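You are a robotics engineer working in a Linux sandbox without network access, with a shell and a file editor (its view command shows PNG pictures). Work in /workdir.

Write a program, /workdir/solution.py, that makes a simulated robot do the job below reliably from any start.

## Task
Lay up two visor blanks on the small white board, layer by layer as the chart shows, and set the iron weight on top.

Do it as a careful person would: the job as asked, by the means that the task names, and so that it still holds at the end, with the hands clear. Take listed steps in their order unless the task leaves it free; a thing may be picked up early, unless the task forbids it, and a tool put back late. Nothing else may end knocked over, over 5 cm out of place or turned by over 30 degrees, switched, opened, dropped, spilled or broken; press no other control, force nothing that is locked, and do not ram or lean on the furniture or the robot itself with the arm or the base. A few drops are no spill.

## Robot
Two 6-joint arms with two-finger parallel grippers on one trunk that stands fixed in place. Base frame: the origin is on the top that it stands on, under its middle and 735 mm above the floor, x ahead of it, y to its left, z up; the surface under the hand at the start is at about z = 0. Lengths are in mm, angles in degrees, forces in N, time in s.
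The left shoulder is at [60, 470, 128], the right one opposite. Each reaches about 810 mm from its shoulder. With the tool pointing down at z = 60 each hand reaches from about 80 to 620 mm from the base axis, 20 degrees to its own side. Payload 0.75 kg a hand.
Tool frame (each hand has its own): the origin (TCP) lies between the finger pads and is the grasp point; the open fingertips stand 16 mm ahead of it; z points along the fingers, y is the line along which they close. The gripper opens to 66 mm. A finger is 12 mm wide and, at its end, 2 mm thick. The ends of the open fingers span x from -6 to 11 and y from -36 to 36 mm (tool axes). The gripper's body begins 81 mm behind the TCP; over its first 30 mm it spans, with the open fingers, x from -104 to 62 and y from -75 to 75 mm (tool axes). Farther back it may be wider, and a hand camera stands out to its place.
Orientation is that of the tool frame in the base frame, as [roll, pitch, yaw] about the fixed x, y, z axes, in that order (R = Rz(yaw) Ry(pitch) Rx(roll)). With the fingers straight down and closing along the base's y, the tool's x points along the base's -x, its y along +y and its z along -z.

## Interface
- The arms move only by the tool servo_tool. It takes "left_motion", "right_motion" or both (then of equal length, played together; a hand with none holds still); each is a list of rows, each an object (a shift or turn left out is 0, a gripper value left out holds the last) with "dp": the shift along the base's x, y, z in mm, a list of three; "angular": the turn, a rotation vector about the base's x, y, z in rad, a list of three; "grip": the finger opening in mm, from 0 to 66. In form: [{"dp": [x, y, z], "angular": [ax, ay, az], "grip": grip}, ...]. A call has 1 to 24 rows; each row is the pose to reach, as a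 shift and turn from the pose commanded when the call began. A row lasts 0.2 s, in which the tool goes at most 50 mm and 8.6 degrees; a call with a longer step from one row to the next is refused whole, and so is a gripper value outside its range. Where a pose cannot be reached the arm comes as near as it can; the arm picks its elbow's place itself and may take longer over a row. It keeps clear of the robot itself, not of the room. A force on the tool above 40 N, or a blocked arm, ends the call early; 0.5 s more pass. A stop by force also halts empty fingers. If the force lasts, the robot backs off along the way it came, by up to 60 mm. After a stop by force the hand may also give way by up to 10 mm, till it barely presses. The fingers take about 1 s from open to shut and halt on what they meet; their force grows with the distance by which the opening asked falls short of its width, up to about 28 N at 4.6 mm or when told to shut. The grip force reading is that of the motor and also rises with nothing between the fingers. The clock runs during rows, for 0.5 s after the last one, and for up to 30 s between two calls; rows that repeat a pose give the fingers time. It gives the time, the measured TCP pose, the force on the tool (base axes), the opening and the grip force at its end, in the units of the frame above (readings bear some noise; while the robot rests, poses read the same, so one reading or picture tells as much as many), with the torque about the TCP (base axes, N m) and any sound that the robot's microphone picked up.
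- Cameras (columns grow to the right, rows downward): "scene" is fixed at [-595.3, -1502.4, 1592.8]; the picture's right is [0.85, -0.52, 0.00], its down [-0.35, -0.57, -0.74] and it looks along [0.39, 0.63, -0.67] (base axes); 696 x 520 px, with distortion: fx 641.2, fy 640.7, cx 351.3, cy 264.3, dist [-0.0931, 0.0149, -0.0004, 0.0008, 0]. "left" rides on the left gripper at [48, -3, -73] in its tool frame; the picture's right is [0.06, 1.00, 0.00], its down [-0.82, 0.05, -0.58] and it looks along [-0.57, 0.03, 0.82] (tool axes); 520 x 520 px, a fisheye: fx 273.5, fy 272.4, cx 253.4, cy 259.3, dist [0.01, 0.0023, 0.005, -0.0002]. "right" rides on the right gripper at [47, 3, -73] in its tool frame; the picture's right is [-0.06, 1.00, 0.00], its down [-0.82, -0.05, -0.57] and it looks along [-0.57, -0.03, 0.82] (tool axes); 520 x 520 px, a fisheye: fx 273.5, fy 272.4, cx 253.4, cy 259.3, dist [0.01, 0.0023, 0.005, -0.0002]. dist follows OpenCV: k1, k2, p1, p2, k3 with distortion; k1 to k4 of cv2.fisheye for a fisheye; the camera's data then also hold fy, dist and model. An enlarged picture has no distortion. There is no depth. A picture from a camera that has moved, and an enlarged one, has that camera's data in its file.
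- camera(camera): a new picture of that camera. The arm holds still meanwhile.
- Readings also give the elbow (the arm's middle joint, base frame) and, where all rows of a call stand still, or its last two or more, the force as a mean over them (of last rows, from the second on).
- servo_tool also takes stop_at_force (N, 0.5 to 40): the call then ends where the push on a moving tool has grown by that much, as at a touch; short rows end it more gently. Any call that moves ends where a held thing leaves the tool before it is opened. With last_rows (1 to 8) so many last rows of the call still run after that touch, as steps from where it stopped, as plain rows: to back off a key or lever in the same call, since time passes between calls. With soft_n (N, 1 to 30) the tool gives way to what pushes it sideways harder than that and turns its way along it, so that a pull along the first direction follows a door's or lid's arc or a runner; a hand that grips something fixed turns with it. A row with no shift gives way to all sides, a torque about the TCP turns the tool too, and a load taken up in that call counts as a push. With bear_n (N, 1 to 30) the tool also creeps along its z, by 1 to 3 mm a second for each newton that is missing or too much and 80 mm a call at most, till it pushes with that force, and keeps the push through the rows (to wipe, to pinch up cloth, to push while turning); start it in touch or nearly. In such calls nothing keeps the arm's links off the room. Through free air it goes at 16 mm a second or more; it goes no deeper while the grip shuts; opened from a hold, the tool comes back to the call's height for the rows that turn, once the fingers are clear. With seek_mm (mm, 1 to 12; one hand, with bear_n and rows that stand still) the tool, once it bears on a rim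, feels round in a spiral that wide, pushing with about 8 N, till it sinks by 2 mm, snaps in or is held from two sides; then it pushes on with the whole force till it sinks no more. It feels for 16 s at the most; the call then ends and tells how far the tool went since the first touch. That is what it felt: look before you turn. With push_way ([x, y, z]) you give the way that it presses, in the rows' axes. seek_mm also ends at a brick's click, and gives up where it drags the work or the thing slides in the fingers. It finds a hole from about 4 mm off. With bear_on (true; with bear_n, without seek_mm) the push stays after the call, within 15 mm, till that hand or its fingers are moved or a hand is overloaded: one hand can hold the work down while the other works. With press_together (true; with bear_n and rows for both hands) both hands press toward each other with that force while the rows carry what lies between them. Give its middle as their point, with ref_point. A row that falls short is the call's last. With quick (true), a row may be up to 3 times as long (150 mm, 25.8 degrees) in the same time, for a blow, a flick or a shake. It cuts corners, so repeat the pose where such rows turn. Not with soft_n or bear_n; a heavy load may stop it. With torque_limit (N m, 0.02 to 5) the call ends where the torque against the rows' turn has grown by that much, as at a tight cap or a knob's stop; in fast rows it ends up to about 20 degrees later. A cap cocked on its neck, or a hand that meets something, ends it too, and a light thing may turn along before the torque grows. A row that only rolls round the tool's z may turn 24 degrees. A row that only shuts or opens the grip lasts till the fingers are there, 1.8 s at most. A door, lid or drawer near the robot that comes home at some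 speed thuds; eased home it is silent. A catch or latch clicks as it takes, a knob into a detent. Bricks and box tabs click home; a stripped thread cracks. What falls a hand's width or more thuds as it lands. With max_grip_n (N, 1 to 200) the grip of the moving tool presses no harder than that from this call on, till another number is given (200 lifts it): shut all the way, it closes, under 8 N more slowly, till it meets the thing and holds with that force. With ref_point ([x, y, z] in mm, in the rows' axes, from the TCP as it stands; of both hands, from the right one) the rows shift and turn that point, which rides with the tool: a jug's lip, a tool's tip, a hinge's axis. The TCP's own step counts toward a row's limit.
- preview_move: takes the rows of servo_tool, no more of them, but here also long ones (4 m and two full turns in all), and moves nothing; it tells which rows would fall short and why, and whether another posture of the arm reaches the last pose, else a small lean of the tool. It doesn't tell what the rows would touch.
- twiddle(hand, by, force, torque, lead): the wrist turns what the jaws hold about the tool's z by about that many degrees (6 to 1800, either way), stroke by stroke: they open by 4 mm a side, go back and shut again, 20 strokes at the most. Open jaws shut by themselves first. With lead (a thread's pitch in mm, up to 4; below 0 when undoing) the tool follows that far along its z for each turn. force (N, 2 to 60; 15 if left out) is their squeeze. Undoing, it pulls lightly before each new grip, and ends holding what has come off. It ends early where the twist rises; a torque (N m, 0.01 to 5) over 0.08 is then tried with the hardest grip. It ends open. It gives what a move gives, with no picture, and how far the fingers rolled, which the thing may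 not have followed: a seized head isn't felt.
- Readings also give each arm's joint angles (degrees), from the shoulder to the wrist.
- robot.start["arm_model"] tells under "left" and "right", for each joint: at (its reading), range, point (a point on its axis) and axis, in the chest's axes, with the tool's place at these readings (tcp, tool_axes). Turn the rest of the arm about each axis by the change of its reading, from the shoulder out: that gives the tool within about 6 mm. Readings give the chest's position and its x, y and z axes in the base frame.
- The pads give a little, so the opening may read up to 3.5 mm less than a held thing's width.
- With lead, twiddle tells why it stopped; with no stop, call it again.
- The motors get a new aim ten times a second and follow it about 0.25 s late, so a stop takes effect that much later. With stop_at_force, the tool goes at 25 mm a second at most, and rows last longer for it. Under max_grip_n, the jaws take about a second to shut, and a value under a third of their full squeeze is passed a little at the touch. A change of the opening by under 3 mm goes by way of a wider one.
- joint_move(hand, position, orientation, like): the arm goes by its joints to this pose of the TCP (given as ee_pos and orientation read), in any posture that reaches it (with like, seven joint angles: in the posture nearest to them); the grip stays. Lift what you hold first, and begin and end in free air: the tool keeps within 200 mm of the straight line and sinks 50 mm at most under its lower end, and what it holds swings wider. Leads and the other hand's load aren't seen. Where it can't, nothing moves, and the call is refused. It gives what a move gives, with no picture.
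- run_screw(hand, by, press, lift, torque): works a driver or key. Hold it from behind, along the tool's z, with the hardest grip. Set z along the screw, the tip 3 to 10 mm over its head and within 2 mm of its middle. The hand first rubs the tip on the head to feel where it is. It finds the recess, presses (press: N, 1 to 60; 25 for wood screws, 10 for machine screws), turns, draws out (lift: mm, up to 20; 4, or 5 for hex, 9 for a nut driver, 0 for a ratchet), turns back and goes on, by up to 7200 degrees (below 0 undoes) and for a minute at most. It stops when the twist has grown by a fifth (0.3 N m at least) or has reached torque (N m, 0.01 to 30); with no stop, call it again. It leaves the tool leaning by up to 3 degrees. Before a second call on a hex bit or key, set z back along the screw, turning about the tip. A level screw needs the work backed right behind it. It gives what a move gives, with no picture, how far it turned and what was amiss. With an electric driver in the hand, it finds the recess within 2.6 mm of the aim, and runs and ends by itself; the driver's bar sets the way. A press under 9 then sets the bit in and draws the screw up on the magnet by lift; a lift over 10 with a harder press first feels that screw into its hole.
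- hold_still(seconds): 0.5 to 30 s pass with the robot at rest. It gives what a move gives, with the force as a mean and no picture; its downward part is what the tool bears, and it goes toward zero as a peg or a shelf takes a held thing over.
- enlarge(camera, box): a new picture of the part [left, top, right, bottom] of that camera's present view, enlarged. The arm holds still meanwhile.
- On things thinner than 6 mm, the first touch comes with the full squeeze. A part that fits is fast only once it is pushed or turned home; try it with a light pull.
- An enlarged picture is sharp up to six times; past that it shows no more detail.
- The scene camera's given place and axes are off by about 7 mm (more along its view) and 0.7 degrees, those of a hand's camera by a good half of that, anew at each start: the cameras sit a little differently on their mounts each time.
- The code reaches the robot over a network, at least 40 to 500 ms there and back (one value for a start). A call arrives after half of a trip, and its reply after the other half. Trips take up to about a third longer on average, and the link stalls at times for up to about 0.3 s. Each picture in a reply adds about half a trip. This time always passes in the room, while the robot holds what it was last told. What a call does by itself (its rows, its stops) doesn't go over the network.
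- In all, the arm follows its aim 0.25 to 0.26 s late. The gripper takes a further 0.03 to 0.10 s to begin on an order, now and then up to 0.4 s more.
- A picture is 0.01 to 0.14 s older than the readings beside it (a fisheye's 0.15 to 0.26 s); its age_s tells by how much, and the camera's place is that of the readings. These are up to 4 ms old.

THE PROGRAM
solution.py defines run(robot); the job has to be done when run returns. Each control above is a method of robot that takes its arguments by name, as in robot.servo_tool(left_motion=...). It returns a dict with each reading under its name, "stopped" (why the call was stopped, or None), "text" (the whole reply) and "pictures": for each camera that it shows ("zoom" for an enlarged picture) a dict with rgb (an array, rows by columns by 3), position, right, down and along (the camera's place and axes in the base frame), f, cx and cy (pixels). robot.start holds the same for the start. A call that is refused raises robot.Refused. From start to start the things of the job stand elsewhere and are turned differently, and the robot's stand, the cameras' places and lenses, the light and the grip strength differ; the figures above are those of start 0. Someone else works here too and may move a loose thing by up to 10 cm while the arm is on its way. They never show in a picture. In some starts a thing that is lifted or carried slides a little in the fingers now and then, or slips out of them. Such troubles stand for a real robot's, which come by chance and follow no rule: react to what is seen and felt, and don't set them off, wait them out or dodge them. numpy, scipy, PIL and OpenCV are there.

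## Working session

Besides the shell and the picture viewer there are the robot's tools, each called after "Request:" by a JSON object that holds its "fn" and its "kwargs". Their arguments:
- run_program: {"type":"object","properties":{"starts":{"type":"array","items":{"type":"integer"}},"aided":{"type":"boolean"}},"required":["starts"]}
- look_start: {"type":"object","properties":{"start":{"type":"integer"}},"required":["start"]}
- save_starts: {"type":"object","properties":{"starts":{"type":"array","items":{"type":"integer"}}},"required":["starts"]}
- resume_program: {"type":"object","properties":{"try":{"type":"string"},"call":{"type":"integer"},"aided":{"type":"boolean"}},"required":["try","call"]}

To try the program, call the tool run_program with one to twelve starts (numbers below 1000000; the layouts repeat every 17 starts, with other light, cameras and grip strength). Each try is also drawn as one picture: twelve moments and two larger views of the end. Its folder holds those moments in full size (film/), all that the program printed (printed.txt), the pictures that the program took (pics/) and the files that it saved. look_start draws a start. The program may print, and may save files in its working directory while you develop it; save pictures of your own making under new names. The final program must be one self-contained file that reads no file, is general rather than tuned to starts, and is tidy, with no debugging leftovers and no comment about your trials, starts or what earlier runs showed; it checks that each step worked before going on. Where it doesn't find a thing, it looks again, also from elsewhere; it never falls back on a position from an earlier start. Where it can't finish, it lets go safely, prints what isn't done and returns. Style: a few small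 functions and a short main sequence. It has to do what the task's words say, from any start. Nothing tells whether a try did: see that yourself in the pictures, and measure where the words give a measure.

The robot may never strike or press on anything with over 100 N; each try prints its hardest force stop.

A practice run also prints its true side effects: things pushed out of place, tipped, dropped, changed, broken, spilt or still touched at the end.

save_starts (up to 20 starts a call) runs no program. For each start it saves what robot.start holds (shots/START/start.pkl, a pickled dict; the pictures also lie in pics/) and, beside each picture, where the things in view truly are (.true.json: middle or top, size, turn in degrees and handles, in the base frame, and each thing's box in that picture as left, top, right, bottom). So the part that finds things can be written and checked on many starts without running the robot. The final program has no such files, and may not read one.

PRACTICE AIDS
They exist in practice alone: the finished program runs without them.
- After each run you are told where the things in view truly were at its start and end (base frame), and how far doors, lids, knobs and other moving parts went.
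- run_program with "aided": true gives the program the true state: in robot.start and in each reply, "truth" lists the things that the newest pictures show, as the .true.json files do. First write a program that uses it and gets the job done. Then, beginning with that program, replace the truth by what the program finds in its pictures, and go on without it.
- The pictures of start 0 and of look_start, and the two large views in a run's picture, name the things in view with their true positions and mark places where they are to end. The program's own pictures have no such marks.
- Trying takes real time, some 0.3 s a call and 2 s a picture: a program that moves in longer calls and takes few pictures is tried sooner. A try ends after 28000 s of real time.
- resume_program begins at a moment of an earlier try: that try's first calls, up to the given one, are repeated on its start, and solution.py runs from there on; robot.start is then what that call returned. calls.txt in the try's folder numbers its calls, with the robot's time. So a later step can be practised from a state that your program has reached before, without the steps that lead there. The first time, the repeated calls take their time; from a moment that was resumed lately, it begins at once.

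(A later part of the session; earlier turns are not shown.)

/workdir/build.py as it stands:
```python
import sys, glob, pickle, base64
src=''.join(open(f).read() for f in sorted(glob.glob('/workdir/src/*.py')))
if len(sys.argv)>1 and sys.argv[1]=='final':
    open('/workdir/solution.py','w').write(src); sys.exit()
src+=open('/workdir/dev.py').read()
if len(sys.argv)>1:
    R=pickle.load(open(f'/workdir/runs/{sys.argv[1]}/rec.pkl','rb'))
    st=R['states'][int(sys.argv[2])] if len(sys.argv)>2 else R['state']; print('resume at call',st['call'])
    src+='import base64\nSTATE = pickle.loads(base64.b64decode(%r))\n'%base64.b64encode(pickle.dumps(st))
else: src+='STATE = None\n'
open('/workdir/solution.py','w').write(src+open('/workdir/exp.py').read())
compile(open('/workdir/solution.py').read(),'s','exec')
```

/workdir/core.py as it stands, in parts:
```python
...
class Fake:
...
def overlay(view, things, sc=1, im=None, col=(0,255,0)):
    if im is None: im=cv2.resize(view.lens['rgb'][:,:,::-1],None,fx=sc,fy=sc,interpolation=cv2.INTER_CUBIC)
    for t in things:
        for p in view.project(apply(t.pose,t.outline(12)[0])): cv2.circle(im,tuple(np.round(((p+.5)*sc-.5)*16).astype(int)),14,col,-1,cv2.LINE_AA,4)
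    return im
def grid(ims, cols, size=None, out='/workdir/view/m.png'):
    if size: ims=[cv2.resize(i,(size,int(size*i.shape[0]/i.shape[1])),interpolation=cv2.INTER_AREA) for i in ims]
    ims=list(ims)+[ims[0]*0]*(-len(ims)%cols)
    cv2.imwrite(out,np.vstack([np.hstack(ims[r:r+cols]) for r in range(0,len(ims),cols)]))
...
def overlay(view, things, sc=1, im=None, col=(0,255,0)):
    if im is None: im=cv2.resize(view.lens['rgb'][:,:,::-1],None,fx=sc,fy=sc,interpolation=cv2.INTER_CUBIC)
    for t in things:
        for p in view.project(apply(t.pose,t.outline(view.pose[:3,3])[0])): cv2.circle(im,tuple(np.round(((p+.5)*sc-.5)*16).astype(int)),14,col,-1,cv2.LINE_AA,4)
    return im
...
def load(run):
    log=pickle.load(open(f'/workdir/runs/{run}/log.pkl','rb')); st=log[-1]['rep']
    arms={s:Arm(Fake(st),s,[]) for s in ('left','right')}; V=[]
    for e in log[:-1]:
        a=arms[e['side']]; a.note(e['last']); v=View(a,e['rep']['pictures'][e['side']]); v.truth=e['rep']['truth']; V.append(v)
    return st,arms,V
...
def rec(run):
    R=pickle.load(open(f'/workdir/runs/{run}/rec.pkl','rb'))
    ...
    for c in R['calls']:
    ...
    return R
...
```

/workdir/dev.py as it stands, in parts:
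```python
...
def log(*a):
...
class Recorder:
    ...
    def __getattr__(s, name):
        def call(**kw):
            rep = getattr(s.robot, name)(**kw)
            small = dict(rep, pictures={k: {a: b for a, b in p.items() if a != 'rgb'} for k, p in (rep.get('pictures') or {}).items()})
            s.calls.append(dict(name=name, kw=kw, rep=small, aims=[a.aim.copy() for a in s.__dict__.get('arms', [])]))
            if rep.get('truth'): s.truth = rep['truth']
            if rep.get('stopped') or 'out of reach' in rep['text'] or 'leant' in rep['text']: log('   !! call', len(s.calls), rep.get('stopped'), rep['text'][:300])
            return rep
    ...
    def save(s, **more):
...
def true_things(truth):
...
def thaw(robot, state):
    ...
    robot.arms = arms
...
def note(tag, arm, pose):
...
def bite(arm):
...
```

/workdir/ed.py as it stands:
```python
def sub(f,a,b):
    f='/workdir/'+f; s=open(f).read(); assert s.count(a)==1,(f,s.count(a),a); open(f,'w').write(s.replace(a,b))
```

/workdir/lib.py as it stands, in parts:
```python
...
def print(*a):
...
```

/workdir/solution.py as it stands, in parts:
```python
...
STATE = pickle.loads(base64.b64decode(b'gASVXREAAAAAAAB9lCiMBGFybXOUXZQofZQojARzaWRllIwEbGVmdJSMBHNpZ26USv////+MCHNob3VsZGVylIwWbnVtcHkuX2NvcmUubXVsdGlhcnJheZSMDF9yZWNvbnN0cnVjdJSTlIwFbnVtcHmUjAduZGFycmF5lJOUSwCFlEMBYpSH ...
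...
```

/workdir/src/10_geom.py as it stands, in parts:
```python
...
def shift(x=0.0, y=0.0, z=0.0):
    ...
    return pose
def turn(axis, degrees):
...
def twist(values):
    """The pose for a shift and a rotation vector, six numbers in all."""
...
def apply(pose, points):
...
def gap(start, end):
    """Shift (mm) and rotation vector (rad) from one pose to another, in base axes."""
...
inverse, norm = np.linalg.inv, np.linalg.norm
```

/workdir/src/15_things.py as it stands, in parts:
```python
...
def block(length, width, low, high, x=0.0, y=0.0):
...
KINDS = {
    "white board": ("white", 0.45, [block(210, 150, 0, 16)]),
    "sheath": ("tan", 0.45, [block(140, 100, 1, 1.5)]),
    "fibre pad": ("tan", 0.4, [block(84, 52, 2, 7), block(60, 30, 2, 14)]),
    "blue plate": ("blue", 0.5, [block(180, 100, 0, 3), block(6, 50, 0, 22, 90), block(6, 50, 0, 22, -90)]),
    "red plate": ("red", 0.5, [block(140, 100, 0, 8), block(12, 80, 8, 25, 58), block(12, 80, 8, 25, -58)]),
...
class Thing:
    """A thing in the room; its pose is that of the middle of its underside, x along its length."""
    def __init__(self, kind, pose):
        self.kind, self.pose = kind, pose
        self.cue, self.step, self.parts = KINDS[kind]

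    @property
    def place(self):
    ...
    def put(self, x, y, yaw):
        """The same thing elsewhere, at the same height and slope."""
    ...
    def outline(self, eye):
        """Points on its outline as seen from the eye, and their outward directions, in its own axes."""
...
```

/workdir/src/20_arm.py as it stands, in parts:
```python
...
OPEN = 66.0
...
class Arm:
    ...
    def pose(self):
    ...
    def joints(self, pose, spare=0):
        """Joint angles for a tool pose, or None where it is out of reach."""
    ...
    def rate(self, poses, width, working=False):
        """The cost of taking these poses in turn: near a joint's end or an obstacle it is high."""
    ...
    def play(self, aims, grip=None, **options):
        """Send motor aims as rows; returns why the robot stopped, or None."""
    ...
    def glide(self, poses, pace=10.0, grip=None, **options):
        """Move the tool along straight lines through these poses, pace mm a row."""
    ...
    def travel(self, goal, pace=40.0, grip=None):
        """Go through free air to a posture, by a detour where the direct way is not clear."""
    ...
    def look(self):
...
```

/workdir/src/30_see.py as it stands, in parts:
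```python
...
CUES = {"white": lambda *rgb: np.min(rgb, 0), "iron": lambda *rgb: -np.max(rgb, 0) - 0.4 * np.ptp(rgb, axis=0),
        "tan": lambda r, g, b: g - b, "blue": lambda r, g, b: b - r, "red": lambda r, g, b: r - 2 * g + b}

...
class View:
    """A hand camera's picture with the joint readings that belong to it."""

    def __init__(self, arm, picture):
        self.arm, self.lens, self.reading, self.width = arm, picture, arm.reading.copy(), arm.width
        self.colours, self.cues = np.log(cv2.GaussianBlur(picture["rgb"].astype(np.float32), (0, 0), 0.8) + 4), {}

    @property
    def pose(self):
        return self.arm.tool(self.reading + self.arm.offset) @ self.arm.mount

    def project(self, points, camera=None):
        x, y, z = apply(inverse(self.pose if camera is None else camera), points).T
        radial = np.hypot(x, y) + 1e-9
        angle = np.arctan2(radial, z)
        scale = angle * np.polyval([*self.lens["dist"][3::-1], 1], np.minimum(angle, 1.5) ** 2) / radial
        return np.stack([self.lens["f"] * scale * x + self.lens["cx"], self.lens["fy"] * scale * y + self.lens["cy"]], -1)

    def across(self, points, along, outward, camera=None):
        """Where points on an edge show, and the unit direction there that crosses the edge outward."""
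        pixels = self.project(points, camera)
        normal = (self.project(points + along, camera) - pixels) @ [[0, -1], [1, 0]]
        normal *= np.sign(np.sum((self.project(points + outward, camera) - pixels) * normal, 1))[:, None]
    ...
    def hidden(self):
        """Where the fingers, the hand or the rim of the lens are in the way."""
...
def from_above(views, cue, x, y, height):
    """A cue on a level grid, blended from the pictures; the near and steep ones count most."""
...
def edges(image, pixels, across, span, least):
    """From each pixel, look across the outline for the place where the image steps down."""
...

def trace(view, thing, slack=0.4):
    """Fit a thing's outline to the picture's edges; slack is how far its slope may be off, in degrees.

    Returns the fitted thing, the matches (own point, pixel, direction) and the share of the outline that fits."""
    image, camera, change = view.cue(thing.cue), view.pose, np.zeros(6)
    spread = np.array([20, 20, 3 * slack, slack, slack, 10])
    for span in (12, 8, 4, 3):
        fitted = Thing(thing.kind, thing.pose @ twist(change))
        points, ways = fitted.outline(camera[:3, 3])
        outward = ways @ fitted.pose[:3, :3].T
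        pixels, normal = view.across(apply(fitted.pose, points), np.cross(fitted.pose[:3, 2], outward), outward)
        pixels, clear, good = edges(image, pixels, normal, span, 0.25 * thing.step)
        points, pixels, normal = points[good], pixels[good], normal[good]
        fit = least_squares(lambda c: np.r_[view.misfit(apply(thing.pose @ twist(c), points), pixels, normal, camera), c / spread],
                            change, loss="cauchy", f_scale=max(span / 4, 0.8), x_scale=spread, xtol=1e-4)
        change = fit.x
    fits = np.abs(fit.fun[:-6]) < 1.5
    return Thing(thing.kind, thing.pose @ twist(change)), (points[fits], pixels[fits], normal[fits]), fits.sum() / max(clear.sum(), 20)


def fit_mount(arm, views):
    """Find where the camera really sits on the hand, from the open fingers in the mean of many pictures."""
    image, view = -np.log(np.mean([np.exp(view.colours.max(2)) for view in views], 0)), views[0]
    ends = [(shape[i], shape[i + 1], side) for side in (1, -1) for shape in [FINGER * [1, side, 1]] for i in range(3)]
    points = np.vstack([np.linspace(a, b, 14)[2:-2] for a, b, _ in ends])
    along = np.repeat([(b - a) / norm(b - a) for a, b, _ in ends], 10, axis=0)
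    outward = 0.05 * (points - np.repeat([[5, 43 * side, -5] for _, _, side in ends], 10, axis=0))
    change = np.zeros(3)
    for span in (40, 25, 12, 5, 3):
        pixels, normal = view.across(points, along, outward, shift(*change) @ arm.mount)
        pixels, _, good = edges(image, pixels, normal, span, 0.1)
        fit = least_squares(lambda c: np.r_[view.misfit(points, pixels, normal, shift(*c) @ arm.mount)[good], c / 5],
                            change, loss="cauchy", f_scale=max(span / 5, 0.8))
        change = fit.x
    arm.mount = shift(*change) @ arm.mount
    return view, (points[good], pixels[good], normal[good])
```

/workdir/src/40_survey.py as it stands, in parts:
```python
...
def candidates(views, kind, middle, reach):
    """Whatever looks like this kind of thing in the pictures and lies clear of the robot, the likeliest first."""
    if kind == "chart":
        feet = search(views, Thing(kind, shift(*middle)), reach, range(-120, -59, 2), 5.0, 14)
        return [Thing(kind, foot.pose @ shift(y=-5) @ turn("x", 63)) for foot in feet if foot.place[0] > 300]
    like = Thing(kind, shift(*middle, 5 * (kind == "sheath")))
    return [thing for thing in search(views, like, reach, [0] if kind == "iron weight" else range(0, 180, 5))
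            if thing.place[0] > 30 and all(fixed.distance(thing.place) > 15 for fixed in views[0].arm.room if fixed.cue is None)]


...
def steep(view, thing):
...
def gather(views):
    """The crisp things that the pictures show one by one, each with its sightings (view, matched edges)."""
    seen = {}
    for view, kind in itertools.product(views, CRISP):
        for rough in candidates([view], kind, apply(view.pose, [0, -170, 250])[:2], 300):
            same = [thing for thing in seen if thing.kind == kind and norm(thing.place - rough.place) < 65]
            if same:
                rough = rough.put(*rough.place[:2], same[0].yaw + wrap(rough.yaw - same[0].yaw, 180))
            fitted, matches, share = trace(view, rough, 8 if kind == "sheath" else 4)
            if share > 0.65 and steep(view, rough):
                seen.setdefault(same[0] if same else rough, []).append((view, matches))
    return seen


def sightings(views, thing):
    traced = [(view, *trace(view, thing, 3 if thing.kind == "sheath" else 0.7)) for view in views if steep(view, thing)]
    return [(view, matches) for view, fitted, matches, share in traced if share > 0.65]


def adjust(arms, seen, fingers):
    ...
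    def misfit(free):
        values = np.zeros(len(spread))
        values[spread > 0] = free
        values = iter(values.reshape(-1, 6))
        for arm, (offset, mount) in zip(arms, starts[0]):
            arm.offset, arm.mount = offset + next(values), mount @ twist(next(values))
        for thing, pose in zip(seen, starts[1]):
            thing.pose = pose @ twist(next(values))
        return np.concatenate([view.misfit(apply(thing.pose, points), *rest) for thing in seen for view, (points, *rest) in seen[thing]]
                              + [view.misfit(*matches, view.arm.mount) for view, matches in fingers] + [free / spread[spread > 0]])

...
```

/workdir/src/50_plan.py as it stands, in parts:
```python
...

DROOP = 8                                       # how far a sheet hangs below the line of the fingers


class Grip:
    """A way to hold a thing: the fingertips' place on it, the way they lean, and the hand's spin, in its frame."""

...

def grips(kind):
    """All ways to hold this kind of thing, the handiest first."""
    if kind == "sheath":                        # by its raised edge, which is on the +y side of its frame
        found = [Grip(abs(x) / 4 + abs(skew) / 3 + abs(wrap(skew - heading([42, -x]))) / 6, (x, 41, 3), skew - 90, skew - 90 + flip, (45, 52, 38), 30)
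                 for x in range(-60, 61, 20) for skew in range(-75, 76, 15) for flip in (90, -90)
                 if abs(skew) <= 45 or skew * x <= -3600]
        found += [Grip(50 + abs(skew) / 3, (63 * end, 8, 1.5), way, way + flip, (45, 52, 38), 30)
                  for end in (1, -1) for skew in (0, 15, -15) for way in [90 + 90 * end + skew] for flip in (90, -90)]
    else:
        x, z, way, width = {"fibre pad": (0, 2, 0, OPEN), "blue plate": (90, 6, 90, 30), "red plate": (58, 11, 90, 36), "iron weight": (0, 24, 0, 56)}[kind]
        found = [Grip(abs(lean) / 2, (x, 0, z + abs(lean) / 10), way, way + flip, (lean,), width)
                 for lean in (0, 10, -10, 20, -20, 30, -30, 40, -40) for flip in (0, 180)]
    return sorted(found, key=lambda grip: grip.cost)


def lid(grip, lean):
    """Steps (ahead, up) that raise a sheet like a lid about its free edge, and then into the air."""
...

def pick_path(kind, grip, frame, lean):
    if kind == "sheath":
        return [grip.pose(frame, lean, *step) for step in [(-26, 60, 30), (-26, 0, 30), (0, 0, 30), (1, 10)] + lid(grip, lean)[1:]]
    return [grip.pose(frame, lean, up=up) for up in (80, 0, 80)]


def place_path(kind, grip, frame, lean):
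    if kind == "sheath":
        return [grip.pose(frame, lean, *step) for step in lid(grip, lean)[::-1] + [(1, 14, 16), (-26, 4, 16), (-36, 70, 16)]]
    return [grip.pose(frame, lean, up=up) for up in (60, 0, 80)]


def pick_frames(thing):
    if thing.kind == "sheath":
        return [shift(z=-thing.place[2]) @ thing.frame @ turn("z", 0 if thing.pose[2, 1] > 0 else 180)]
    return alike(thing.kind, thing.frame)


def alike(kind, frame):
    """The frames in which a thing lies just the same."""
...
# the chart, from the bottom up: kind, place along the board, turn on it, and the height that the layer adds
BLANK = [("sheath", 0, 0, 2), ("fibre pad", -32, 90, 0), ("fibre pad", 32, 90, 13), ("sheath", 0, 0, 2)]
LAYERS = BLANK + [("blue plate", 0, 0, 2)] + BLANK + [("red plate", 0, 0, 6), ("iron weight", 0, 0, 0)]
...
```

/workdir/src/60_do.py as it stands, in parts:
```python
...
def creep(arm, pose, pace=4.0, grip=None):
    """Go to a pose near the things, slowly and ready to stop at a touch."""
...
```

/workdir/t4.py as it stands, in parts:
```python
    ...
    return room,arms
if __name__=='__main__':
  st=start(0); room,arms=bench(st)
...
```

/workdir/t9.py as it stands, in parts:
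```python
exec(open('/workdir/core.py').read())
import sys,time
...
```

Request:
{"fn": "resume_program", "kwargs": {"try": "011_start3", "call": 74, "aided": true}}

```text
start 3: the program ran to its end; ended at 347 s after 102 calls; force stops 9, the hardest at 48 N; side effects: none; picture: runs/016_start3/film.png
truly, at the start (base frame, mm): sheath piece middle [255.0, 195.0, 7.0], its own corners [[305.0, 126.0, 12.0], [305.0, 265.0, 12.0], [207.0, 266.0, 1.0], [206.0, 124.0, 1.0]], 100% lying open; sheath piece middle [255.0, 365.0, 7.0], its own corners [[305.0, 295.0, 12.0], [304.0, 435.0, 12.0], [205.0, 435.0, 1.0], [204.0, 294.0, 1.0]], 100% lying open; sheath piece middle [395.0, 195.0, 7.0], its own corners [[445.0, 124.0, 12.0], [443.0, 264.0, 12.0], [346.0, 264.0, 1.0], [346.0, 125.0, 1.0]], 100% lying open; sheath piece middle [395.0, 365.0, 7.0], its own corners [[445.0, 295.0, 12.0], [444.0, 434.0, 12.0], [344.0, 436.0, 1.0], [344.0, 295.0, 1.0]], 100% lying open; fibre pad middle [430.0, 60.0, 7.0]; fibre pad middle [430.0, -35.0, 7.0]; fibre pad middle [430.0, -130.0, 7.0]; fibre pad middle [405.0, -226.0, 7.0]; blue parting plate middle [130.0, -252.0, 11.0], turned -55.0 degrees; red press plate middle [463.0, -356.0, 13.0], turned -18.0 degrees; iron weight middle [259.0, -508.0, 23.0], turned -70.0 degrees; small white board middle [193.0, -16.0, 8.0], turned -161.0 degrees; layer chart middle [621.0, -24.0, 133.0], turned -88.0 degrees
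truly, at the end (base frame, mm): sheath piece middle [232.0, 206.0, 5.0], its own corners [[278.0, 134.0, 9.0], [286.0, 272.0, 10.0], [188.0, 280.0, 1.0], [179.0, 138.0, 1.0]], 100% lying open; sheath piece middle [227.0, 370.0, 4.0], its own corners [[273.0, 298.0, 5.0], [281.0, 437.0, 10.0], [182.0, 443.0, 1.0], [171.0, 303.0, 1.0]], 100% lying open; sheath piece middle [398.0, 193.0, 7.0], its own corners [[450.0, 123.0, 13.0], [445.0, 263.0, 12.0], [348.0, 261.0, 1.0], [352.0, 122.0, 1.0]], 100% lying open; sheath piece middle [394.0, 365.0, 7.0], its own corners [[443.0, 294.0, 12.0], [445.0, 433.0, 12.0], [345.0, 437.0, 1.0], [342.0, 296.0, 1.0]], 100% lying open; fibre pad middle [430.0, 60.0, 7.0]; fibre pad middle [430.0, -35.0, 7.0]; fibre pad middle [430.0, -130.0, 7.0]; fibre pad middle [405.0, -226.0, 7.0]; blue parting plate middle [130.0, -252.0, 11.0], turned -55.0 degrees; red press plate middle [463.0, -356.0, 13.0], turned -18.0 degrees; iron weight middle [259.0, -508.0, 23.0], turned -70.0 degrees; small white board middle [193.0, -16.0, 8.0], turned -161.0 degrees; layer chart middle [621.0, -24.0, 133.0], turned -88.0 degrees
```

```bash
cd /workdir && cat runs/016*/dev.txt | cut -c1-180
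```

```text
(255, 365) 0 0 45 3 10 [254.6 364.8   5.5] 90.0
  under [12. 12. 12.] c[253.0, 365.0, 6.0] [-0.1  0.1 -0.2]
  half  [8. 8. 8.] c[251.0, 365.0, 8.0]
  shut  [10. 11. 11.] c[255.0, 365.0, 8.0] 1.6
  up    [11. 11. 11.] c[250.0, 363.0, 29.0] 1.6
(255, 365) 0 0 45 1 20 [250.4 364.7   5.5] 89.79610128953321
  under [13. 13. 13.] c[248.0, 365.0, 6.0] [-0.8 -1.1  0.5]
  half  [1. 0. 0.] c[245.0, 367.0, 7.0]
  shut  [3. 3. 3.] c[245.0, 364.0, 8.0] 1.6
  up    [2. 3. 3.] c[237.0, 365.0, 24.0] 1.6
(255, 365) 0 0 55 1 14 [233.8 367.5   4.5] 87.75025129654237
   !! call 48 stopped in row 2 (left hand): the force on the tool passed its limit at 44 N (the readings are from after the stop); the commanded pose is now the measured one t: 269
left_ee_pos: [288.3, 368.9, 26.1]
left_orientation: [127.5, -2.3, -93.6]
left_wrist_force: [1.7, 0.0, -1.4]
left_moment: [0.0, 0.19, 0.02]
left_grip_width: 32.2
left_grip_force: 1.1
left_joint angles: [15.3, 28.1, 0.0, 108.2, 10.8, 95.4, 96.4]
left_elbow: [247.1, 419.0, 364.9]
right_ee_pos:
   !! call 50 stopped in row 2 (left hand): the force on the tool passed its limit at 43 N (the readings are from after the stop); the commanded pose is now the measured one t: 272
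left_ee_pos: [287.3, 368.7, 27.3]
left_orientation: [127.1, -2.5, -93.7]
left_wrist_force: [-1.5, -0.1, 2.5]
left_moment: [-0.07, -0.15, 0.09]
left_grip_width: 35.6
left_grip_force: 0.0
left_joint angles: [15.3, 28.1, 0.0, 108.2, 10.8, 95.7, 96.2]
left_elbow: [247.1, 419.0, 364.9]
right_ee_
   !! call 52 stopped in row 2 (left hand): the force on the tool passed its limit at 45 N (the readings are from after the stop); the commanded pose is now the measured one t: 274
left_ee_pos: [287.4, 368.9, 27.8]
left_orientation: [127.1, -2.4, -93.7]
left_wrist_force: [-0.8, 0.0, 3.3]
left_moment: [0.0, -0.2, 0.08]
left_grip_width: 36.3
left_grip_force: 0.0
left_joint angles: [15.3, 28.1, 0.0, 108.2, 10.8, 95.8, 96.3]
left_elbow: [247.1, 419.0, 364.9]
right_ee_pos:
  under [2. 2. 2.] c[234.0, 368.0, 5.0] [ 9.3 -2.   3.9]
  half  [2. 2. 2.] c[234.0, 368.0, 5.0]
   !! call 56 stopped in row 5 (left hand): the force on the tool passed its limit at 48 N (the readings are from after the stop); the commanded pose is now the measured one t: 279
left_ee_pos: [296.3, 368.5, 19.2]
left_orientation: [128.5, -1.7, -92.9]
left_wrist_force: [8.3, -0.5, 7.1]
left_moment: [0.05, 0.16, 0.12]
left_grip_width: 5.3
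left_grip_force: 21.1
left_joint angles: [15.0, 29.4, 0.0, 106.9, 10.6, 94.4, 97.1]
left_elbow: [252.0, 417.9, 360.1]
right_ee_pos
  shut  [4. 4. 3.] c[239.0, 367.0, 5.0] 4.3
  up    [3. 3. 3.] c[222.0, 371.0, 19.0] 1.6
   !! call 63 stopped in row 5 (left hand): the force on the tool passed its limit at 40 N (the readings are from after the stop); the commanded pose is now the measured one t: 288
left_ee_pos: [295.1, 370.8, 24.0]
left_orientation: [123.6, -1.2, -94.1]
left_wrist_force: [26.6, -2.5, -0.5]
left_moment: [-0.02, -0.1, 0.12]
left_grip_width: 13.9
left_grip_force: 4.3
left_joint angles: [15.2, 31.7, 0.0, 104.6, 10.0, 99.3, 96.8]
left_elbow: [261.1, 415.1, 352.0]
right_ee_
(255, 195) 0 -30 38 3 10 [255.9 195.2   5.5] 89.79610128953321
  under [4. 6. 7.] c[246.0, 198.0, 6.0] [ 0.5 -0.1  0.3]
  half  [-6. -4. -2.] c[241.0, 200.0, 5.0]
  shut  [-9. -7. -5.] c[239.0, 200.0, 5.0] 0.0
  up    [-41. -39. -37.] c[239.0, 200.0, 5.0] 0.0
(255, 195) 0 -30 52 1 14 [238.6 201.    4.8] 92.04540848888723
   !! call 86 stopped in row 2 (left hand): the force on the tool passed its limit at 40 N (the readings are from after the stop); the commanded pose is now the measured one t: 323
left_ee_pos: [292.2, 202.1, 26.5]
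left_orientation: [130.5, -2.1, -119.2]
left_wrist_force: [1.0, -1.3, -0.8]
left_moment: [0.06, 0.12, 0.02]
left_grip_width: 32.5
left_grip_force: 0.8
left_joint angles: [42.6, 41.5, 0.0, 80.0, 12.1, 106.6, 100.7]
left_elbow: [239.1, 304.9, 313.0]
right_ee_
   !! call 88 stopped in row 2 (left hand): the force on the tool passed its limit at 45 N (the readings are from after the stop); the commanded pose is now the measured one t: 326
left_ee_pos: [290.8, 202.8, 28.2]
left_orientation: [129.8, -2.2, -119.3]
left_wrist_force: [-1.6, -0.2, 0.4]
left_moment: [0.11, 0.14, 0.04]
left_grip_width: 37.8
left_grip_force: 0.0
left_joint angles: [42.6, 41.5, 0.0, 80.1, 12.2, 107.3, 100.6]
left_elbow: [239.1, 304.9, 313.0]
right_ee_
   !! call 90 stopped in row 2 (left hand): the force on the tool passed its limit at 40 N (the readings are from after the stop); the commanded pose is now the measured one t: 328
left_ee_pos: [290.7, 203.8, 28.6]
left_orientation: [129.7, -2.1, -119.5]
left_wrist_force: [-1.4, 1.7, 2.5]
left_moment: [0.11, 0.05, 0.01]
left_grip_width: 38.4
left_grip_force: 0.1
left_joint angles: [42.7, 41.5, 0.0, 80.1, 12.0, 107.4, 100.5]
left_elbow: [239.1, 304.9, 313.0]
right_ee_p
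  under [2. 5. 7.] c[238.0, 200.0, 5.0] [ 6.4 -3.   4.7]
  half  [1. 4. 6.] c[238.0, 200.0, 5.0]
   !! call 94 stopped in row 9 (left hand): the force on the tool passed its limit at 45 N (the readings are from after the stop); the commanded pose is now the measured one t: 334
left_ee_pos: [299.5, 200.8, 19.4]
left_orientation: [130.0, -1.2, -118.6]
left_wrist_force: [2.3, 0.2, 5.4]
left_moment: [0.01, -0.01, 0.13]
left_grip_width: 7.1
left_grip_force: 32.1
left_joint angles: [42.2, 43.6, 0.0, 77.7, 11.7, 107.4, 101.5]
left_elbow: [245.0, 301.9, 304.0]
right_ee_p
  shut  [ 5.  7. 10.] c[241.0, 200.0, 6.0] 6.5
  up    [ 6.  9. 11.] c[229.0, 205.0, 30.0] 1.9
(395, 365) 0 -30 45 1 25 [393.9 365.    5.5] 88.97696981133217
Traceback (most recent call last):
  File "solution.py", line 904, in run
    L.travel(L.joints(P(-26, 60, 30)), grip=30); L.glide([P(-26, 9, 30)]); creep(L, P(-26, 0, 30)); creep(L, P(0, 0, 30)); log('  under', bite(L), gap(P(0, 0, 30), L.pose)[0])
    ~~~~~~~~^^^^^^^^^^^^^^^^^^^^^^^^^^^^^^^^^^^
  File "solution.py", line 318, in travel
    needed = np.minimum(30, self.clearance([self.q, goal], width) - 3)
                            ~~~~~~~~~~~~~~^^^^^^^^^^^^^^^^^^^^^^^
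  File "solution.py", line 244, in clearance
    middles, radii = (np.array(part) for part in zip(*(self.balls(q, width, working) for q in postures)))
                                                 ~~~^^^^^^^^^^^^^^^^^^^^^^^^^^^^^^^^^^^^^^^^^^^^^^^^^^^^
  File "solution.py", line 244, in <genexpr>
    middles, radii = (np.array(part) for part in zip(*(self.balls(q, width, working) for q in postures)))
                                                       ~~~~~~~~~~^^^^^^^^^^^^^^^^^^^
  File "solution.py", line 239, in balls
    forearm = apply(self.elbow(q), np.outer(np.linspace(0, FOREARM, 7), [0, 0, 1]))
                    ~~~~~~~~~~^^^
  File "solution.py", line 214, in elbow
    return shift(*self.shoulder) @ turn("z", self.sign * q[0]) @ turn("y", q[1]) @ shift(*UPPER_ARM) @ turn("y", q[2])
                                                         ~^^^
TypeError: 'NoneType' object is not subscriptable
```

```bash
cd /workdir && cat > exp.py <<'E'
def run(robot):
    robot = Recorder(robot); arms, room = thaw(robot, STATE); L, R = arms; W = 22
    try:
        room[:] = [t for t in room if t.kind != 'sheath']
        for where, x, y, skew, lean, z, rise in [((255, 365), 0, 41, 0, 45, 2, 10), ((255, 195), 0, 43, -30, 38, 2, 10), ((395, 365), 0, 43, -30, 38, 2, 6), ((255, 365), 0, 44, 45, 45, 2, 10), ((255, 195), 0, 42, 30, 52, 2, 10),
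                                                ((395, 365), -63, 43, 45, 45, 2, 10), ((395, 195), -62, 42, 80, 45, 2, 10), ((395, 195), -65, 8, 90, 45, 2, 10)]:
            thing = min((t for t in true_things(robot.truth) if t.kind == 'sheath'), key=lambda t: norm(t.place[:2] - where)); frame = pick_frames(thing)[0]
            grip = min((Grip(0, (x, y, z), skew - 90, skew - 90 + f, (lean,), 30) for f in (90, -90)), key=lambda g: L.rate([g.pose(frame, lean, -26, 60, 30), g.pose(frame, lean, 0, 0, 30)], 30, True))
            P = lambda *a: grip.pose(frame, lean, *a)
            log(where, x, y, skew, lean, z, rise, thing.place, thing.yaw)
            if L.joints(P(-22, 60, W)) is None: continue
            L.travel(L.joints(P(-22, 60, W)), grip=W); L.glide([P(-22, 9, W)]); creep(L, P(-22, 0, W)); creep(L, P(0, 0, W)); log('  under', bite(L), gap(P(0, 0, W), L.pose)[0])
            L.glide([P(1, rise, W)], 1.2, grip=0); L.play([L.aim] * 3, 0); log('  shut ', bite(L), L.width)
            L.glide([P(*np.add(lid(grip, lean)[1], (8, 0)))], 6); log('  up   ', bite(L), L.width)
            L.glide([P(-2, 16)], 6); L.glide([P(-4, 6, 16)], 1.5, grip=16); L.glide([P(-26, 2, 16), P(-26, 80, 16)], 8); L.look()
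    except Exception:
        log(traceback.format_exc())
    robot.save()
E
sed -i "s/rep\['text'\]\[:300\])/rep['text'][:130].split(chr(10))[0])/" dev.py; python3 build.py 011_start3
```

```text
resume at call 74
```

Request:
{"fn": "resume_program", "kwargs": {"try": "011_start3", "call": 74, "aided": true}}

```text
start 3: the program ran to its end; ended at 397 s after 130 calls; force stops 3, the hardest at 51 N; side effects: none; picture: runs/017_start3/film.png
truly, at the start (base frame, mm): sheath piece middle [255.0, 195.0, 7.0], its own corners [[305.0, 126.0, 12.0], [305.0, 265.0, 12.0], [207.0, 266.0, 1.0], [206.0, 124.0, 1.0]], 100% lying open; sheath piece middle [255.0, 365.0, 7.0], its own corners [[305.0, 295.0, 12.0], [304.0, 435.0, 12.0], [205.0, 435.0, 1.0], [204.0, 294.0, 1.0]], 100% lying open; sheath piece middle [395.0, 195.0, 7.0], its own corners [[445.0, 124.0, 12.0], [443.0, 264.0, 12.0], [346.0, 264.0, 1.0], [346.0, 125.0, 1.0]], 100% lying open; sheath piece middle [395.0, 365.0, 7.0], its own corners [[445.0, 295.0, 12.0], [444.0, 434.0, 12.0], [344.0, 436.0, 1.0], [344.0, 295.0, 1.0]], 100% lying open; fibre pad middle [430.0, 60.0, 7.0]; fibre pad middle [430.0, -35.0, 7.0]; fibre pad middle [430.0, -130.0, 7.0]; fibre pad middle [405.0, -226.0, 7.0]; blue parting plate middle [130.0, -252.0, 11.0], turned -55.0 degrees; red press plate middle [463.0, -356.0, 13.0], turned -18.0 degrees; iron weight middle [259.0, -508.0, 23.0], turned -70.0 degrees; small white board middle [193.0, -16.0, 8.0], turned -161.0 degrees; layer chart middle [621.0, -24.0, 133.0], turned -88.0 degrees
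truly, at the end (base frame, mm): sheath piece middle [251.0, 195.0, 6.0], its own corners [[301.0, 127.0, 12.0], [301.0, 265.0, 12.0], [203.0, 267.0, 1.0], [201.0, 124.0, 1.0]], 100% lying open; sheath piece middle [247.0, 361.0, 6.0], its own corners [[297.0, 290.0, 11.0], [298.0, 430.0, 12.0], [199.0, 432.0, 1.0], [195.0, 291.0, 1.0]], 100% lying open; sheath piece middle [399.0, 201.0, 7.0], its own corners [[444.0, 127.0, 12.0], [451.0, 267.0, 13.0], [354.0, 273.0, 1.0], [346.0, 134.0, 1.0]], 100% lying open; sheath piece middle [393.0, 368.0, 7.0], its own corners [[455.0, 308.0, 12.0], [431.0, 445.0, 11.0], [332.0, 430.0, 1.0], [355.0, 291.0, 1.0]], 100% lying open; fibre pad middle [430.0, 60.0, 7.0]; fibre pad middle [430.0, -35.0, 7.0]; fibre pad middle [430.0, -130.0, 7.0]; fibre pad middle [405.0, -226.0, 7.0]; blue parting plate middle [130.0, -252.0, 11.0], turned -55.0 degrees; red press plate middle [463.0, -356.0, 13.0], turned -18.0 degrees; iron weight middle [259.0, -508.0, 23.0], turned -70.0 degrees; small white board middle [193.0, -16.0, 8.0], turned -161.0 degrees; layer chart middle [621.0, -24.0, 133.0], turned -88.0 degrees
```

```bash
cd /workdir && cat runs/017*/dev.txt | cut -c1-180
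```

```text
(255, 365) 0 41 0 45 2 10 [254.6 364.8   5.5] 90.0
  under [13. 13. 13.] c[255.0, 365.0, 7.0] [ 0.4 -0.3  0.1]
  shut  [14. 14. 13.] c[251.0, 363.0, 10.0] 1.6
  up    [14. 14. 14.] c[246.0, 363.0, 29.0] 1.6
(255, 195) 0 43 -30 38 2 10 [255.9 195.2   5.5] 89.79610128953321
  under [5. 7. 8.] c[249.0, 197.0, 6.0] [ 1.6 -1.1 -0. ]
  shut  [10. 13. 15.] c[248.0, 200.0, 11.0] 1.9
  up    [ 6.  9. 11.] c[239.0, 204.0, 43.0] 1.9
(395, 365) 0 43 -30 38 2 6 [394.4 365.    5.5] 90.20462691396587
  under [9. 7. 5.] c[387.0, 368.0, 6.0] [ 0.5 -0.8 -0.2]
  shut  [17. 14. 12.] c[385.0, 373.0, 11.0] 2.2
  up    [12. 10.  7.] c[377.0, 377.0, 43.0] 1.9
(255, 365) 0 44 45 45 2 10 [257.6 363.5   6. ] 90.0
  under [-0.  4.  8.] c[248.0, 359.0, 6.0] [-0.  -0.4  0. ]
  shut  [1. 5. 9.] c[248.0, 358.0, 12.0] 1.9
  up    [-7. -2.  3.] c[235.0, 347.0, 41.0] 1.9
(255, 195) 0 42 30 52 2 10 [250.9 198.    5.5] 87.3417477652922
  under [ 8. 10. 12.] c[247.0, 196.0, 6.0] [-0.5  0.8  0.1]
  shut  [ 7.  9. 11.] c[243.0, 194.0, 6.0] 9.3
   !! call 83 stopped in row 4 (left hand): the force on the tool passed its limit at 40 N (the readings are from after the stop); the commanded pose is now the measured one t: 325
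  up    [ 9. 12. 14.] c[245.0, 193.0, 8.0] 5.9
(395, 365) -63 43 45 45 2 10 [389.6 366.7   5.5] 89.1786114073877
  under [ 9. 12.  8.] c[388.0, 365.0, 6.0] [-1.   0.1  0.3]
  shut  [ 6. 10.  5.] c[390.0, 362.0, 7.0] 1.6
  up    [ 5. 10.  5.] c[382.0, 353.0, 41.0] 1.6
(395, 195) -62 42 80 45 2 10 [399.9 197.2   6. ] 87.74219601132756
  under [14. 13. 12.] c[399.0, 198.0, 7.0] [-0.5 -0.8 -0. ]
  shut  [15. 14. 13.] c[400.0, 199.0, 10.0] 1.9
  up    [12. 14. 13.] c[397.0, 187.0, 41.0] 1.9
(395, 195) -65 8 90 45 2 10 [398.9 200.2   5.8] 86.92254460057562
   !! call 127 stopped in row 1 (left hand): the force on the tool passed its limit at 42 N (the readings are from after the stop); the commanded pose is now the measured one t: 39
   !! call 130 stopped in row 4 (left hand): the force on the tool passed its limit at 51 N (the readings are from after the stop); the commanded pose is now the measured one t: 39
Traceback (most recent call last):
  File "solution.py", line 905, in run
    L.travel(L.joints(P(-22, 60, W)), grip=W); L.glide([P(-22, 9, W)]); creep(L, P(-22, 0, W)); creep(L, P(0, 0, W)); log('  under', bite(L), gap(P(0, 0, W), L.pose)[0])
                                                                                                ~~~~~^^^^^^^^^^^^^^^
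  File "solution.py", line 749, in creep
    raise Trouble("the %s hand was stopped: %s" % (arm.side, stopped))
<run_path>.Trouble: the left hand was stopped: stopped in row 4 (left hand): the force on the tool passed its limit at 51 N (the readings are from after the stop); the commanded po
```

```bash
cd /workdir && python3 - <<'E'
from ed import sub
s=open('src/30_see.py').read()
a=s.index('def trace'); b=s.index('def fit_mount')
s=s[:a]+'''def match(view, thing, span):
    """Pair points of a thing's outline with edges in the picture; also tells how many points were in plain sight."""
    camera = view.pose
    points, ways = thing.outline(camera[:3, 3])
    places, outward = apply(thing.pose, points), ways @ thing.pose[:3, :3].T
    pixels, normal = view.across(places, np.cross(thing.pose[:3, 2], outward), outward)
    scale = np.clip(300 / norm(places - camera[:3, 3], axis=1), 1, 4)[:, None]      # near edges look coarser
    pixels, clear, good = edges(view.cue(thing.cue), pixels, normal * scale, span, 0.25 * thing.step)
    if view.width < 5:                          # a held sheet is bent near the fingers
        clear &= (norm(places - view.tool[:3, 3], axis=1) > 60) & (np.sum((camera[:3, 3] - places) * outward, 1) < 0)
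    return tuple(part[good & clear] for part in (points, pixels, normal / scale)), clear.sum()


def trace(views, thing, slack=0.0):
    """Fit a thing's outline to the pictures' edges; slack is how far its slope may be off, in degrees.

    Returns the fitted thing, the share of the outline that fits, and the sightings (view, matched edges)."""
    fitted, change, spread = thing, np.zeros(6), np.array([20, 20, 3 * slack, slack, slack, 10]) + 0.01
    for span in (14, 8, 4, 3):
        matches, counts = zip(*(match(view, fitted, span) for view in views))
        seen = list(zip(views, matches))
        fit = least_squares(lambda c: np.r_[misfits(thing.pose @ twist(c), seen), c / spread],
                            change, loss="cauchy", f_scale=max(span / 4, 0.8), x_scale=spread, xtol=1e-4)
        fitted, change = Thing(thing.kind, thing.pose @ twist(fit.x)), fit.x
    return fitted, np.sum(np.abs(fit.fun[:-6]) < thing.roughness) / max(sum(counts), 10), seen


def misfits(pose, seen):
    return np.concatenate([view.misfit(apply(pose, points), *rest) for view, (points, *rest) in seen] + [[]])


'''+s[b:]
open('src/30_see.py','w').write(s)
sub('src/30_see.py','''    @property
    def pose(self):
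        return self.arm.tool(self.reading + self.arm.offset) @ self.arm.mount
''','''    @property
    def tool(self):
        return self.arm.tool(self.reading + self.arm.offset)

    @property
    def pose(self):
        return self.tool @ self.arm.mount
''')
sub('src/30_see.py','''"tan": lambda r, g, b: g - b,''','''"tan": lambda r, g, b: g - b, "dark": lambda r, g, b: -r,''')
sub('src/15_things.py','''        self.cue, self.step, self.parts = KINDS[kind]
''','''        self.step, self.parts = KINDS[kind][1:]
        self.roughness = 3.0 if kind == "fibre pad" else 1.5

    @property
    def cue(self):
        """On a sheath, a pad differs from its ground only by being darker."""
        return "dark" if self.kind == "fibre pad" and self.place[2] > 12 else KINDS[self.kind][0]
''')
sub('src/40_survey.py','''            fitted, matches, share = trace(view, rough, 8 if kind == "sheath" else 4)
            if share > 0.65 and steep(view, rough):
                seen.setdefault(same[0] if same else rough, []).append((view, matches))''','''            _, share, sighting = trace([view], rough, 8 if kind == "sheath" else 4)
            if share > 0.65 and steep(view, rough):
                seen.setdefault(same[0] if same else rough, []).extend(sighting)''')
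sub('src/40_survey.py','''    traced = [(view, *trace(view, thing, 3 if thing.kind == "sheath" else 0.7)) for view in views if steep(view, thing)]
    return [(view, matches) for view, fitted, matches, share in traced if share > 0.65]''','''    traced = [trace([view], thing, 3 if thing.kind == "sheath" else 0.7) for view in views if steep(view, thing)]
    return [sighting[0] for _, share, sighting in traced if share > 0.65]''')
sub('src/40_survey.py','''[view.misfit(apply(thing.pose, points), *rest) for thing in seen for view, (points, *rest) in seen[thing]]''','''[misfits(thing.pose, seen[thing]) for thing in seen]''')
E
cat > t12.py <<'E'
exec(open('/workdir/core.py').read())
def resumed(run, base):
    R=rec(run); st=pickle.load(open(f'/workdir/runs/{base}/rec.pkl','rb'))['state']; arms,room=thaw(Fake(R['start']),st); V=[]
    for i,c in enumerate(R['calls']):
        if c['name']=='camera':
            a=arms[c['kw']['camera']=='right']; p=c['rep']['pictures'][a.side]; p['rgb']=cv2.imread(p['file'])[:,:,::-1]
            v=View(a,p); v.call=i+1; v.truth=c['rep'].get('truth'); v.n=int(p['file'].split('/')[-1][:3]); V.append(v)
        elif 'left_joint angles' in c['rep']:
            for a in arms: a.note(c['rep'])
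    return arms,room,V
if __name__=='__main__':
    arms,room,V=resumed('014_start3','011_start3'); ims=[]
    for v in V:
        if v.n in (146,168):
            t=min((t for t in true_things(v.truth) if t.kind=='fibre pad'),key=lambda t:norm(t.place-v.tool[:3,3]))
            for h in (7,):
                x,y=np.meshgrid(np.arange(-60,60,.25),np.arange(-60,60,.25),indexing='ij'); P=apply(t.frame,np.stack([x,y,0*x],-1))
                m=from_above([v],'tan',P[...,0],P[...,1],h); ims.append(cv2.cvtColor(np.nan_to_num(80+150*m).clip(0,255).astype(np.uint8),cv2.COLOR_GRAY2BGR))
                cv2.rectangle(ims[-1],(240-104,240-168),(240+104,240+168),(0,255,0))
    for v in V:
        if v.n in (208,215):
            t=min((t for t in true_things(v.truth) if t.kind=='sheath'),key=lambda t:norm(t.place-v.tool[:3,3]))
            u=Thing('sheath',shift(192,-22,16)@turn('z',23.8)); f,sh,seen=trace([v],u.put(186,-14,19)); print(v.n,f.place,f.yaw,sh,len(seen[0][1][0]))
            im=overlay(v,[f]); im[v.hidden()>0]//=2
            for p in seen[0][1][1]: cv2.circle(im,tuple(p.astype(int)),2,(0,0,255),-1)
            ims.append(cv2.resize(im,(480,480)))
    grid(ims,4)
E
python3 t12.py
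```

```text
208 [189.41 -18.18  16.  ] 24.04782757195418 0.4482758620689655 16
215 [191.31 -21.67  16.  ] 25.40425079725108 0.8064516129032258 28
```

View /workdir/view/m.png

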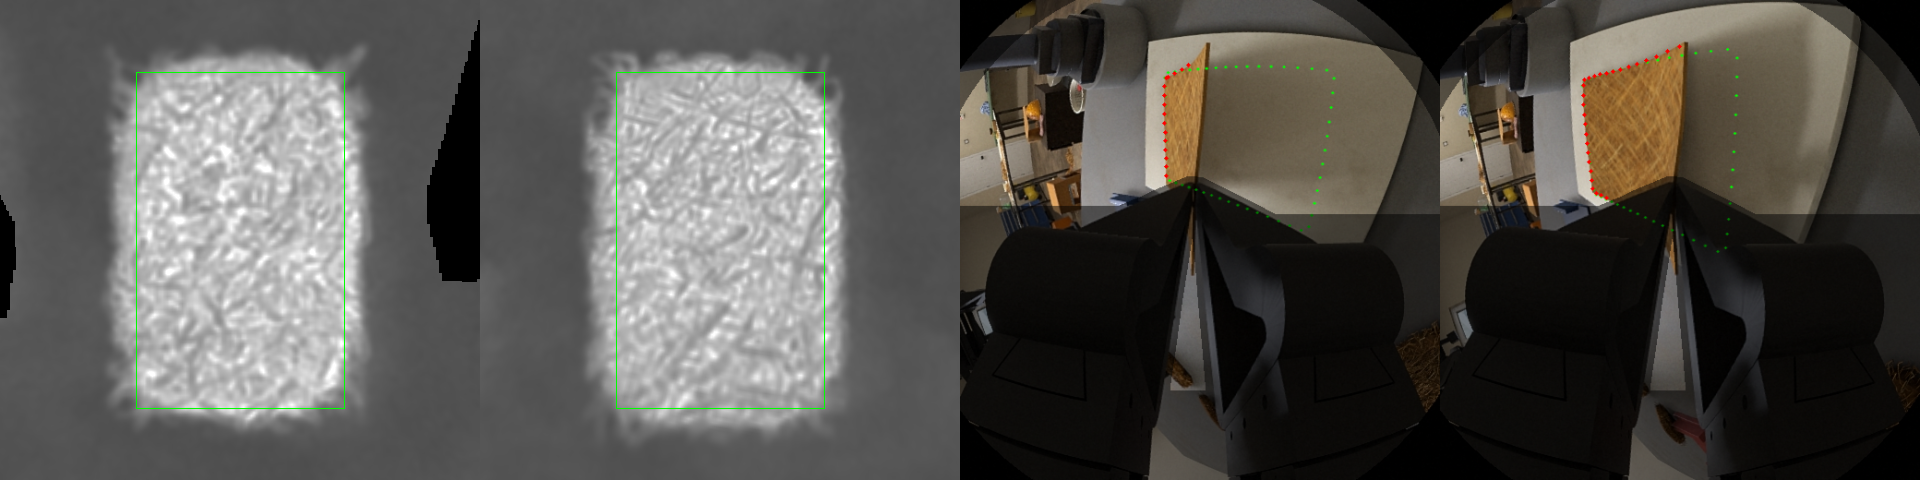

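```bash
cd /workdir && python3 - <<'E'
from ed import sub
sub('src/15_things.py','[block(84, 52, 2, 7), block(60, 30, 2, 14)]','[block(92, 60, 5, 9), block(66, 36, 5, 15)]')
s=open('src/50_plan.py').read()
a=s.index('def grips'); b=s.index('def lid')
s=s[:a]+'''def grips(kind):
    """All ways to hold this kind of thing, the handiest first."""
    if kind == "sheath":                        # by its raised edge, on the +y side of its frame, or by a corner of that edge
        spots = [(abs(x) / 5 + abs(skew), x, 41 + abs(skew) / 5, skew) for x in (0, 30, -30) for skew in range(-30, 31, 15)]
        spots += [(12 + abs(skew - 50) / 4, -62 * end, 42, skew * end) for end in (1, -1) for skew in range(0, 106, 15)]
        found = [Grip(cost, (x, y, 2), skew - 90, skew - 90 + flip, (45, 38, 52), PINCH) for cost, x, y, skew in spots for flip in (90, -90)]
    else:
        x, z, way, width = HANDLES[kind]
        found = [Grip(abs(lean) / 2, (x, 0, z + abs(lean) / 10), way, way + flip, (lean,), width)
                 for lean in (0, 10, -10, 20, -20, 30, -30, 40, -40) for flip in (0, 180)]
    return sorted(found, key=lambda grip: grip.cost)


'''+s[b:]
s=s.replace('''DROOP = 8                                       # how far a sheet hangs below the line of the fingers
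''','''DROOP = 8                                       # how far a sheet hangs below the line of the fingers
PINCH = 22                                      # the opening with which they go round its edge
# where the other things are gripped: x and z of the fingertips, the way in which the hand may lean, the opening
HANDLES = {"fibre pad": (0, 2, 0, OPEN), "blue plate": (90, 6, 90, 30), "red plate": (58, 11, 90, 36), "iron weight": (0, 24, 0, 56)}
''')
a=s.index('def pick_path'); b=s.index('def pick_frames')
s=s[:a]+'''def pick_path(kind, grip, frame, lean):
    """The poses for taking a thing: above it, close to it, round it, and up."""
    if kind == "sheath":
        steps = [(-22, 60, PINCH), (-22, 14, PINCH), (-22, 0, PINCH), (0, 0, PINCH), (1.5, 5, PINCH), (2, 11, PINCH)] + lid(grip, lean)[1:]
        return [grip.pose(frame, lean, *step) for step in steps]
    return [grip.pose(frame, lean, up=up) for up in (80, 28, 0, 80)]


def place_path(kind, grip, frame, lean):
    """The poses for laying it down: from above to its place, and away."""
    if kind == "sheath":
        return [grip.pose(frame, lean, *step) for step in lid(grip, lean)[::-1] + [(1, 14, 16), (-24, 6, 16), (-34, 70, 16)]]
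    return [grip.pose(frame, lean, up=up) for up in (60, 15, 0, 80)]


'''+s[b:]
s=s.replace('("fibre pad", -32, 90, 0), ("fibre pad", 32, 90, 13)','("fibre pad", -34, 90, 0), ("fibre pad", 34, 90, 14)')
s=s.replace('''    return alike(thing.kind, thing.frame)''','''    return alike(thing.kind, thing.pose)''')
open('src/50_plan.py','w').write(s)
E
python3 t9.py 0 1 2 3 4 5 6 7 8 > /tmp/a.txt & python3 t9.py 9 10 11 12 13 14 15 16 > /tmp/b.txt; wait; cat /tmp/a.txt /tmp/b.txt
```

```text
0 [214. -32.] -119 s:L46(1,0 x-62 k45) f:R38/30 f:R45/20 s:L39(1,1 x62 k-75) b:R14/0 s:L43(0,0 x-62 k45) f:L40/-20 f:R48/20 s:L37(0,1 x62 k-75) r:R5/0 i:R0/0 6s
1 [241.  46.] -90 s:L39(1,0 x-62 k45) f:R38/30 f:R45/-20 s:L39(1,1 x0 k0) b:R14/0 s:L34(0,0 x-62 k45) f:L40/-20 f:L47/20 s:L35(0,1 x-62 k45) r:R5/0 i:R5/10 5s
2 [275.  40.] -90 s:L46(1,1 x-62 k45) f:R38/30 f:R45/20 s:L36(1,0 x-62 k75) b:R14/0 s:L34(0,0 x-62 k45) f:L42/20 f:L49/10 s:L35(0,1 x-62 k45) r:R5/0 i:R5/10 5s
3 [193. -16.] -161 s:L63(1,1 x62 k-75) f:R38/-30 f:R45/-20 s:L43(1,0 x-62 k105) b:R14/0 s:L44(0,1 x62 k-30) f:L40/20 f:R47/20 s:L41(0,0 x-30 k0) r:R5/0 i:R0/0 7s
4 [246. 180.] 178 s:L32(1,1 x0 k0) f:L38/-30 f:L45/-20 s:L37(1,0 x-62 k60) b:L14/0 s:L20(0,0 x0 k0) f:L42/0 f:R49/-30 s:L17(0,1 x0 k0) r:R20/-40 i:R21/40 4s
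5 [227.  31.] -164 s:L57(1,1 x0 k-15) f:R38/30 f:L45/20 s:L43(1,0 x-62 k105) b:R15/0 s:L44(0,0 x0 k-15) f:R40/20 f:R47/-20 s:L36(0,1 x62 k-75) r:R5/0 i:R0/0 7s
6 [183.  57.] -92 s:L39(1,1 x-30 k0) f:L38/30 f:L45/-20 s:L46(1,0 x62 k-105) b:R14/0 s:L24(0,0 x0 k0) f:NONE f:R47/20 s:L24(0,1 x0 k0) r:R5/0 i:R0/0 5s
7 [248.  35.] 107 s:L38(1,1 x0 k0) f:L38/-30 f:R45/20 s:L55(1,0 x-62 k90) b:R14/0 s:L20(0,0 x0 k0) f:R40/-20 f:L47/20 s:L19(0,1 x0 k0) r:R5/0 i:R0/0 4s
8 [245.  98.] -92 s:L34(1,1 x0 k0) f:L38/30 f:L45/20 s:L31(1,0 x-62 k45) b:R14/0 s:L23(0,0 x0 k0) f:L44/-30 f:R47/20 s:L21(0,1 x0 k0) r:R5/0 i:R10/20 4s
9 [211. -22.] 57 s:L49(1,0 x-62 k45) f:R38/30 f:L45/-20 s:L36(1,1 x62 k-75) b:R14/0 s:L44(0,0 x-62 k60) f:L40/20 f:R47/-20 s:L36(0,1 x62 k-75) r:R5/0 i:R0/0 7s
10 [289.  52.] -84 s:L46(1,1 x-62 k45) f:L38/30 f:R45/20 s:L55(1,0 x-62 k105) b:R14/0 s:L34(0,0 x-62 k45) f:R40/-30 f:L48/10 s:L35(0,1 x-62 k45) r:R5/0 i:R5/10 6s
11 [230.  36.] -101 s:L39(1,0 x-62 k45) f:L38/30 f:L45/-20 s:L39(1,1 x62 k-90) b:R14/0 s:L34(0,0 x-62 k45) f:R41/-30 f:R47/20 s:L35(0,1 x-62 k45) r:R5/0 i:R0/0 5s
12 [251.  58.] -88 s:L40(1,1 x0 k0) f:L38/30 f:R45/20 s:L32(1,0 x-62 k60) b:R14/0 s:L32(0,0 x0 k0) f:L40/-20 f:R47/20 s:L33(0,1 x0 k0) r:R5/0 i:R5/10 5s
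13 [188. -51.] 62 s:L43(1,0 x-62 k45) f:R38/30 f:R45/-20 s:L40(1,1 x62 k-90) b:R14/0 s:L39(0,0 x-62 k45) f:R40/20 f:L47/20 s:L37(0,1 x62 k-75) r:R5/0 i:R0/0 6s
14 [242.  53.] -81 s:L35(1,1 x0 k0) f:R38/30 f:R45/20 s:L45(1,0 x-62 k90) b:R14/0 s:L24(0,0 x0 k0) f:L40/20 f:R47/-20 s:L24(0,1 x0 k0) r:R5/0 i:R5/10 5s
15 [198.  12.] 28 s:L50(1,1 x0 k0) f:R38/30 f:L45/-20 s:L43(1,0 x-62 k105) b:R14/0 s:L36(0,0 x0 k0) f:R40/-20 f:L47/-20 s:L32(0,1 x0 k0) r:R5/0 i:R0/0 6s
16 [283.  34.] -84 s:L46(1,1 x-62 k45) f:R38/30 f:L45/20 s:L46(1,0 x62 k-105) b:R14/0 s:L34(0,0 x-62 k45) f:R40/20 f:R47/10 s:L35(0,1 x-62 k45) r:R5/0 i:R5/10 6s
```

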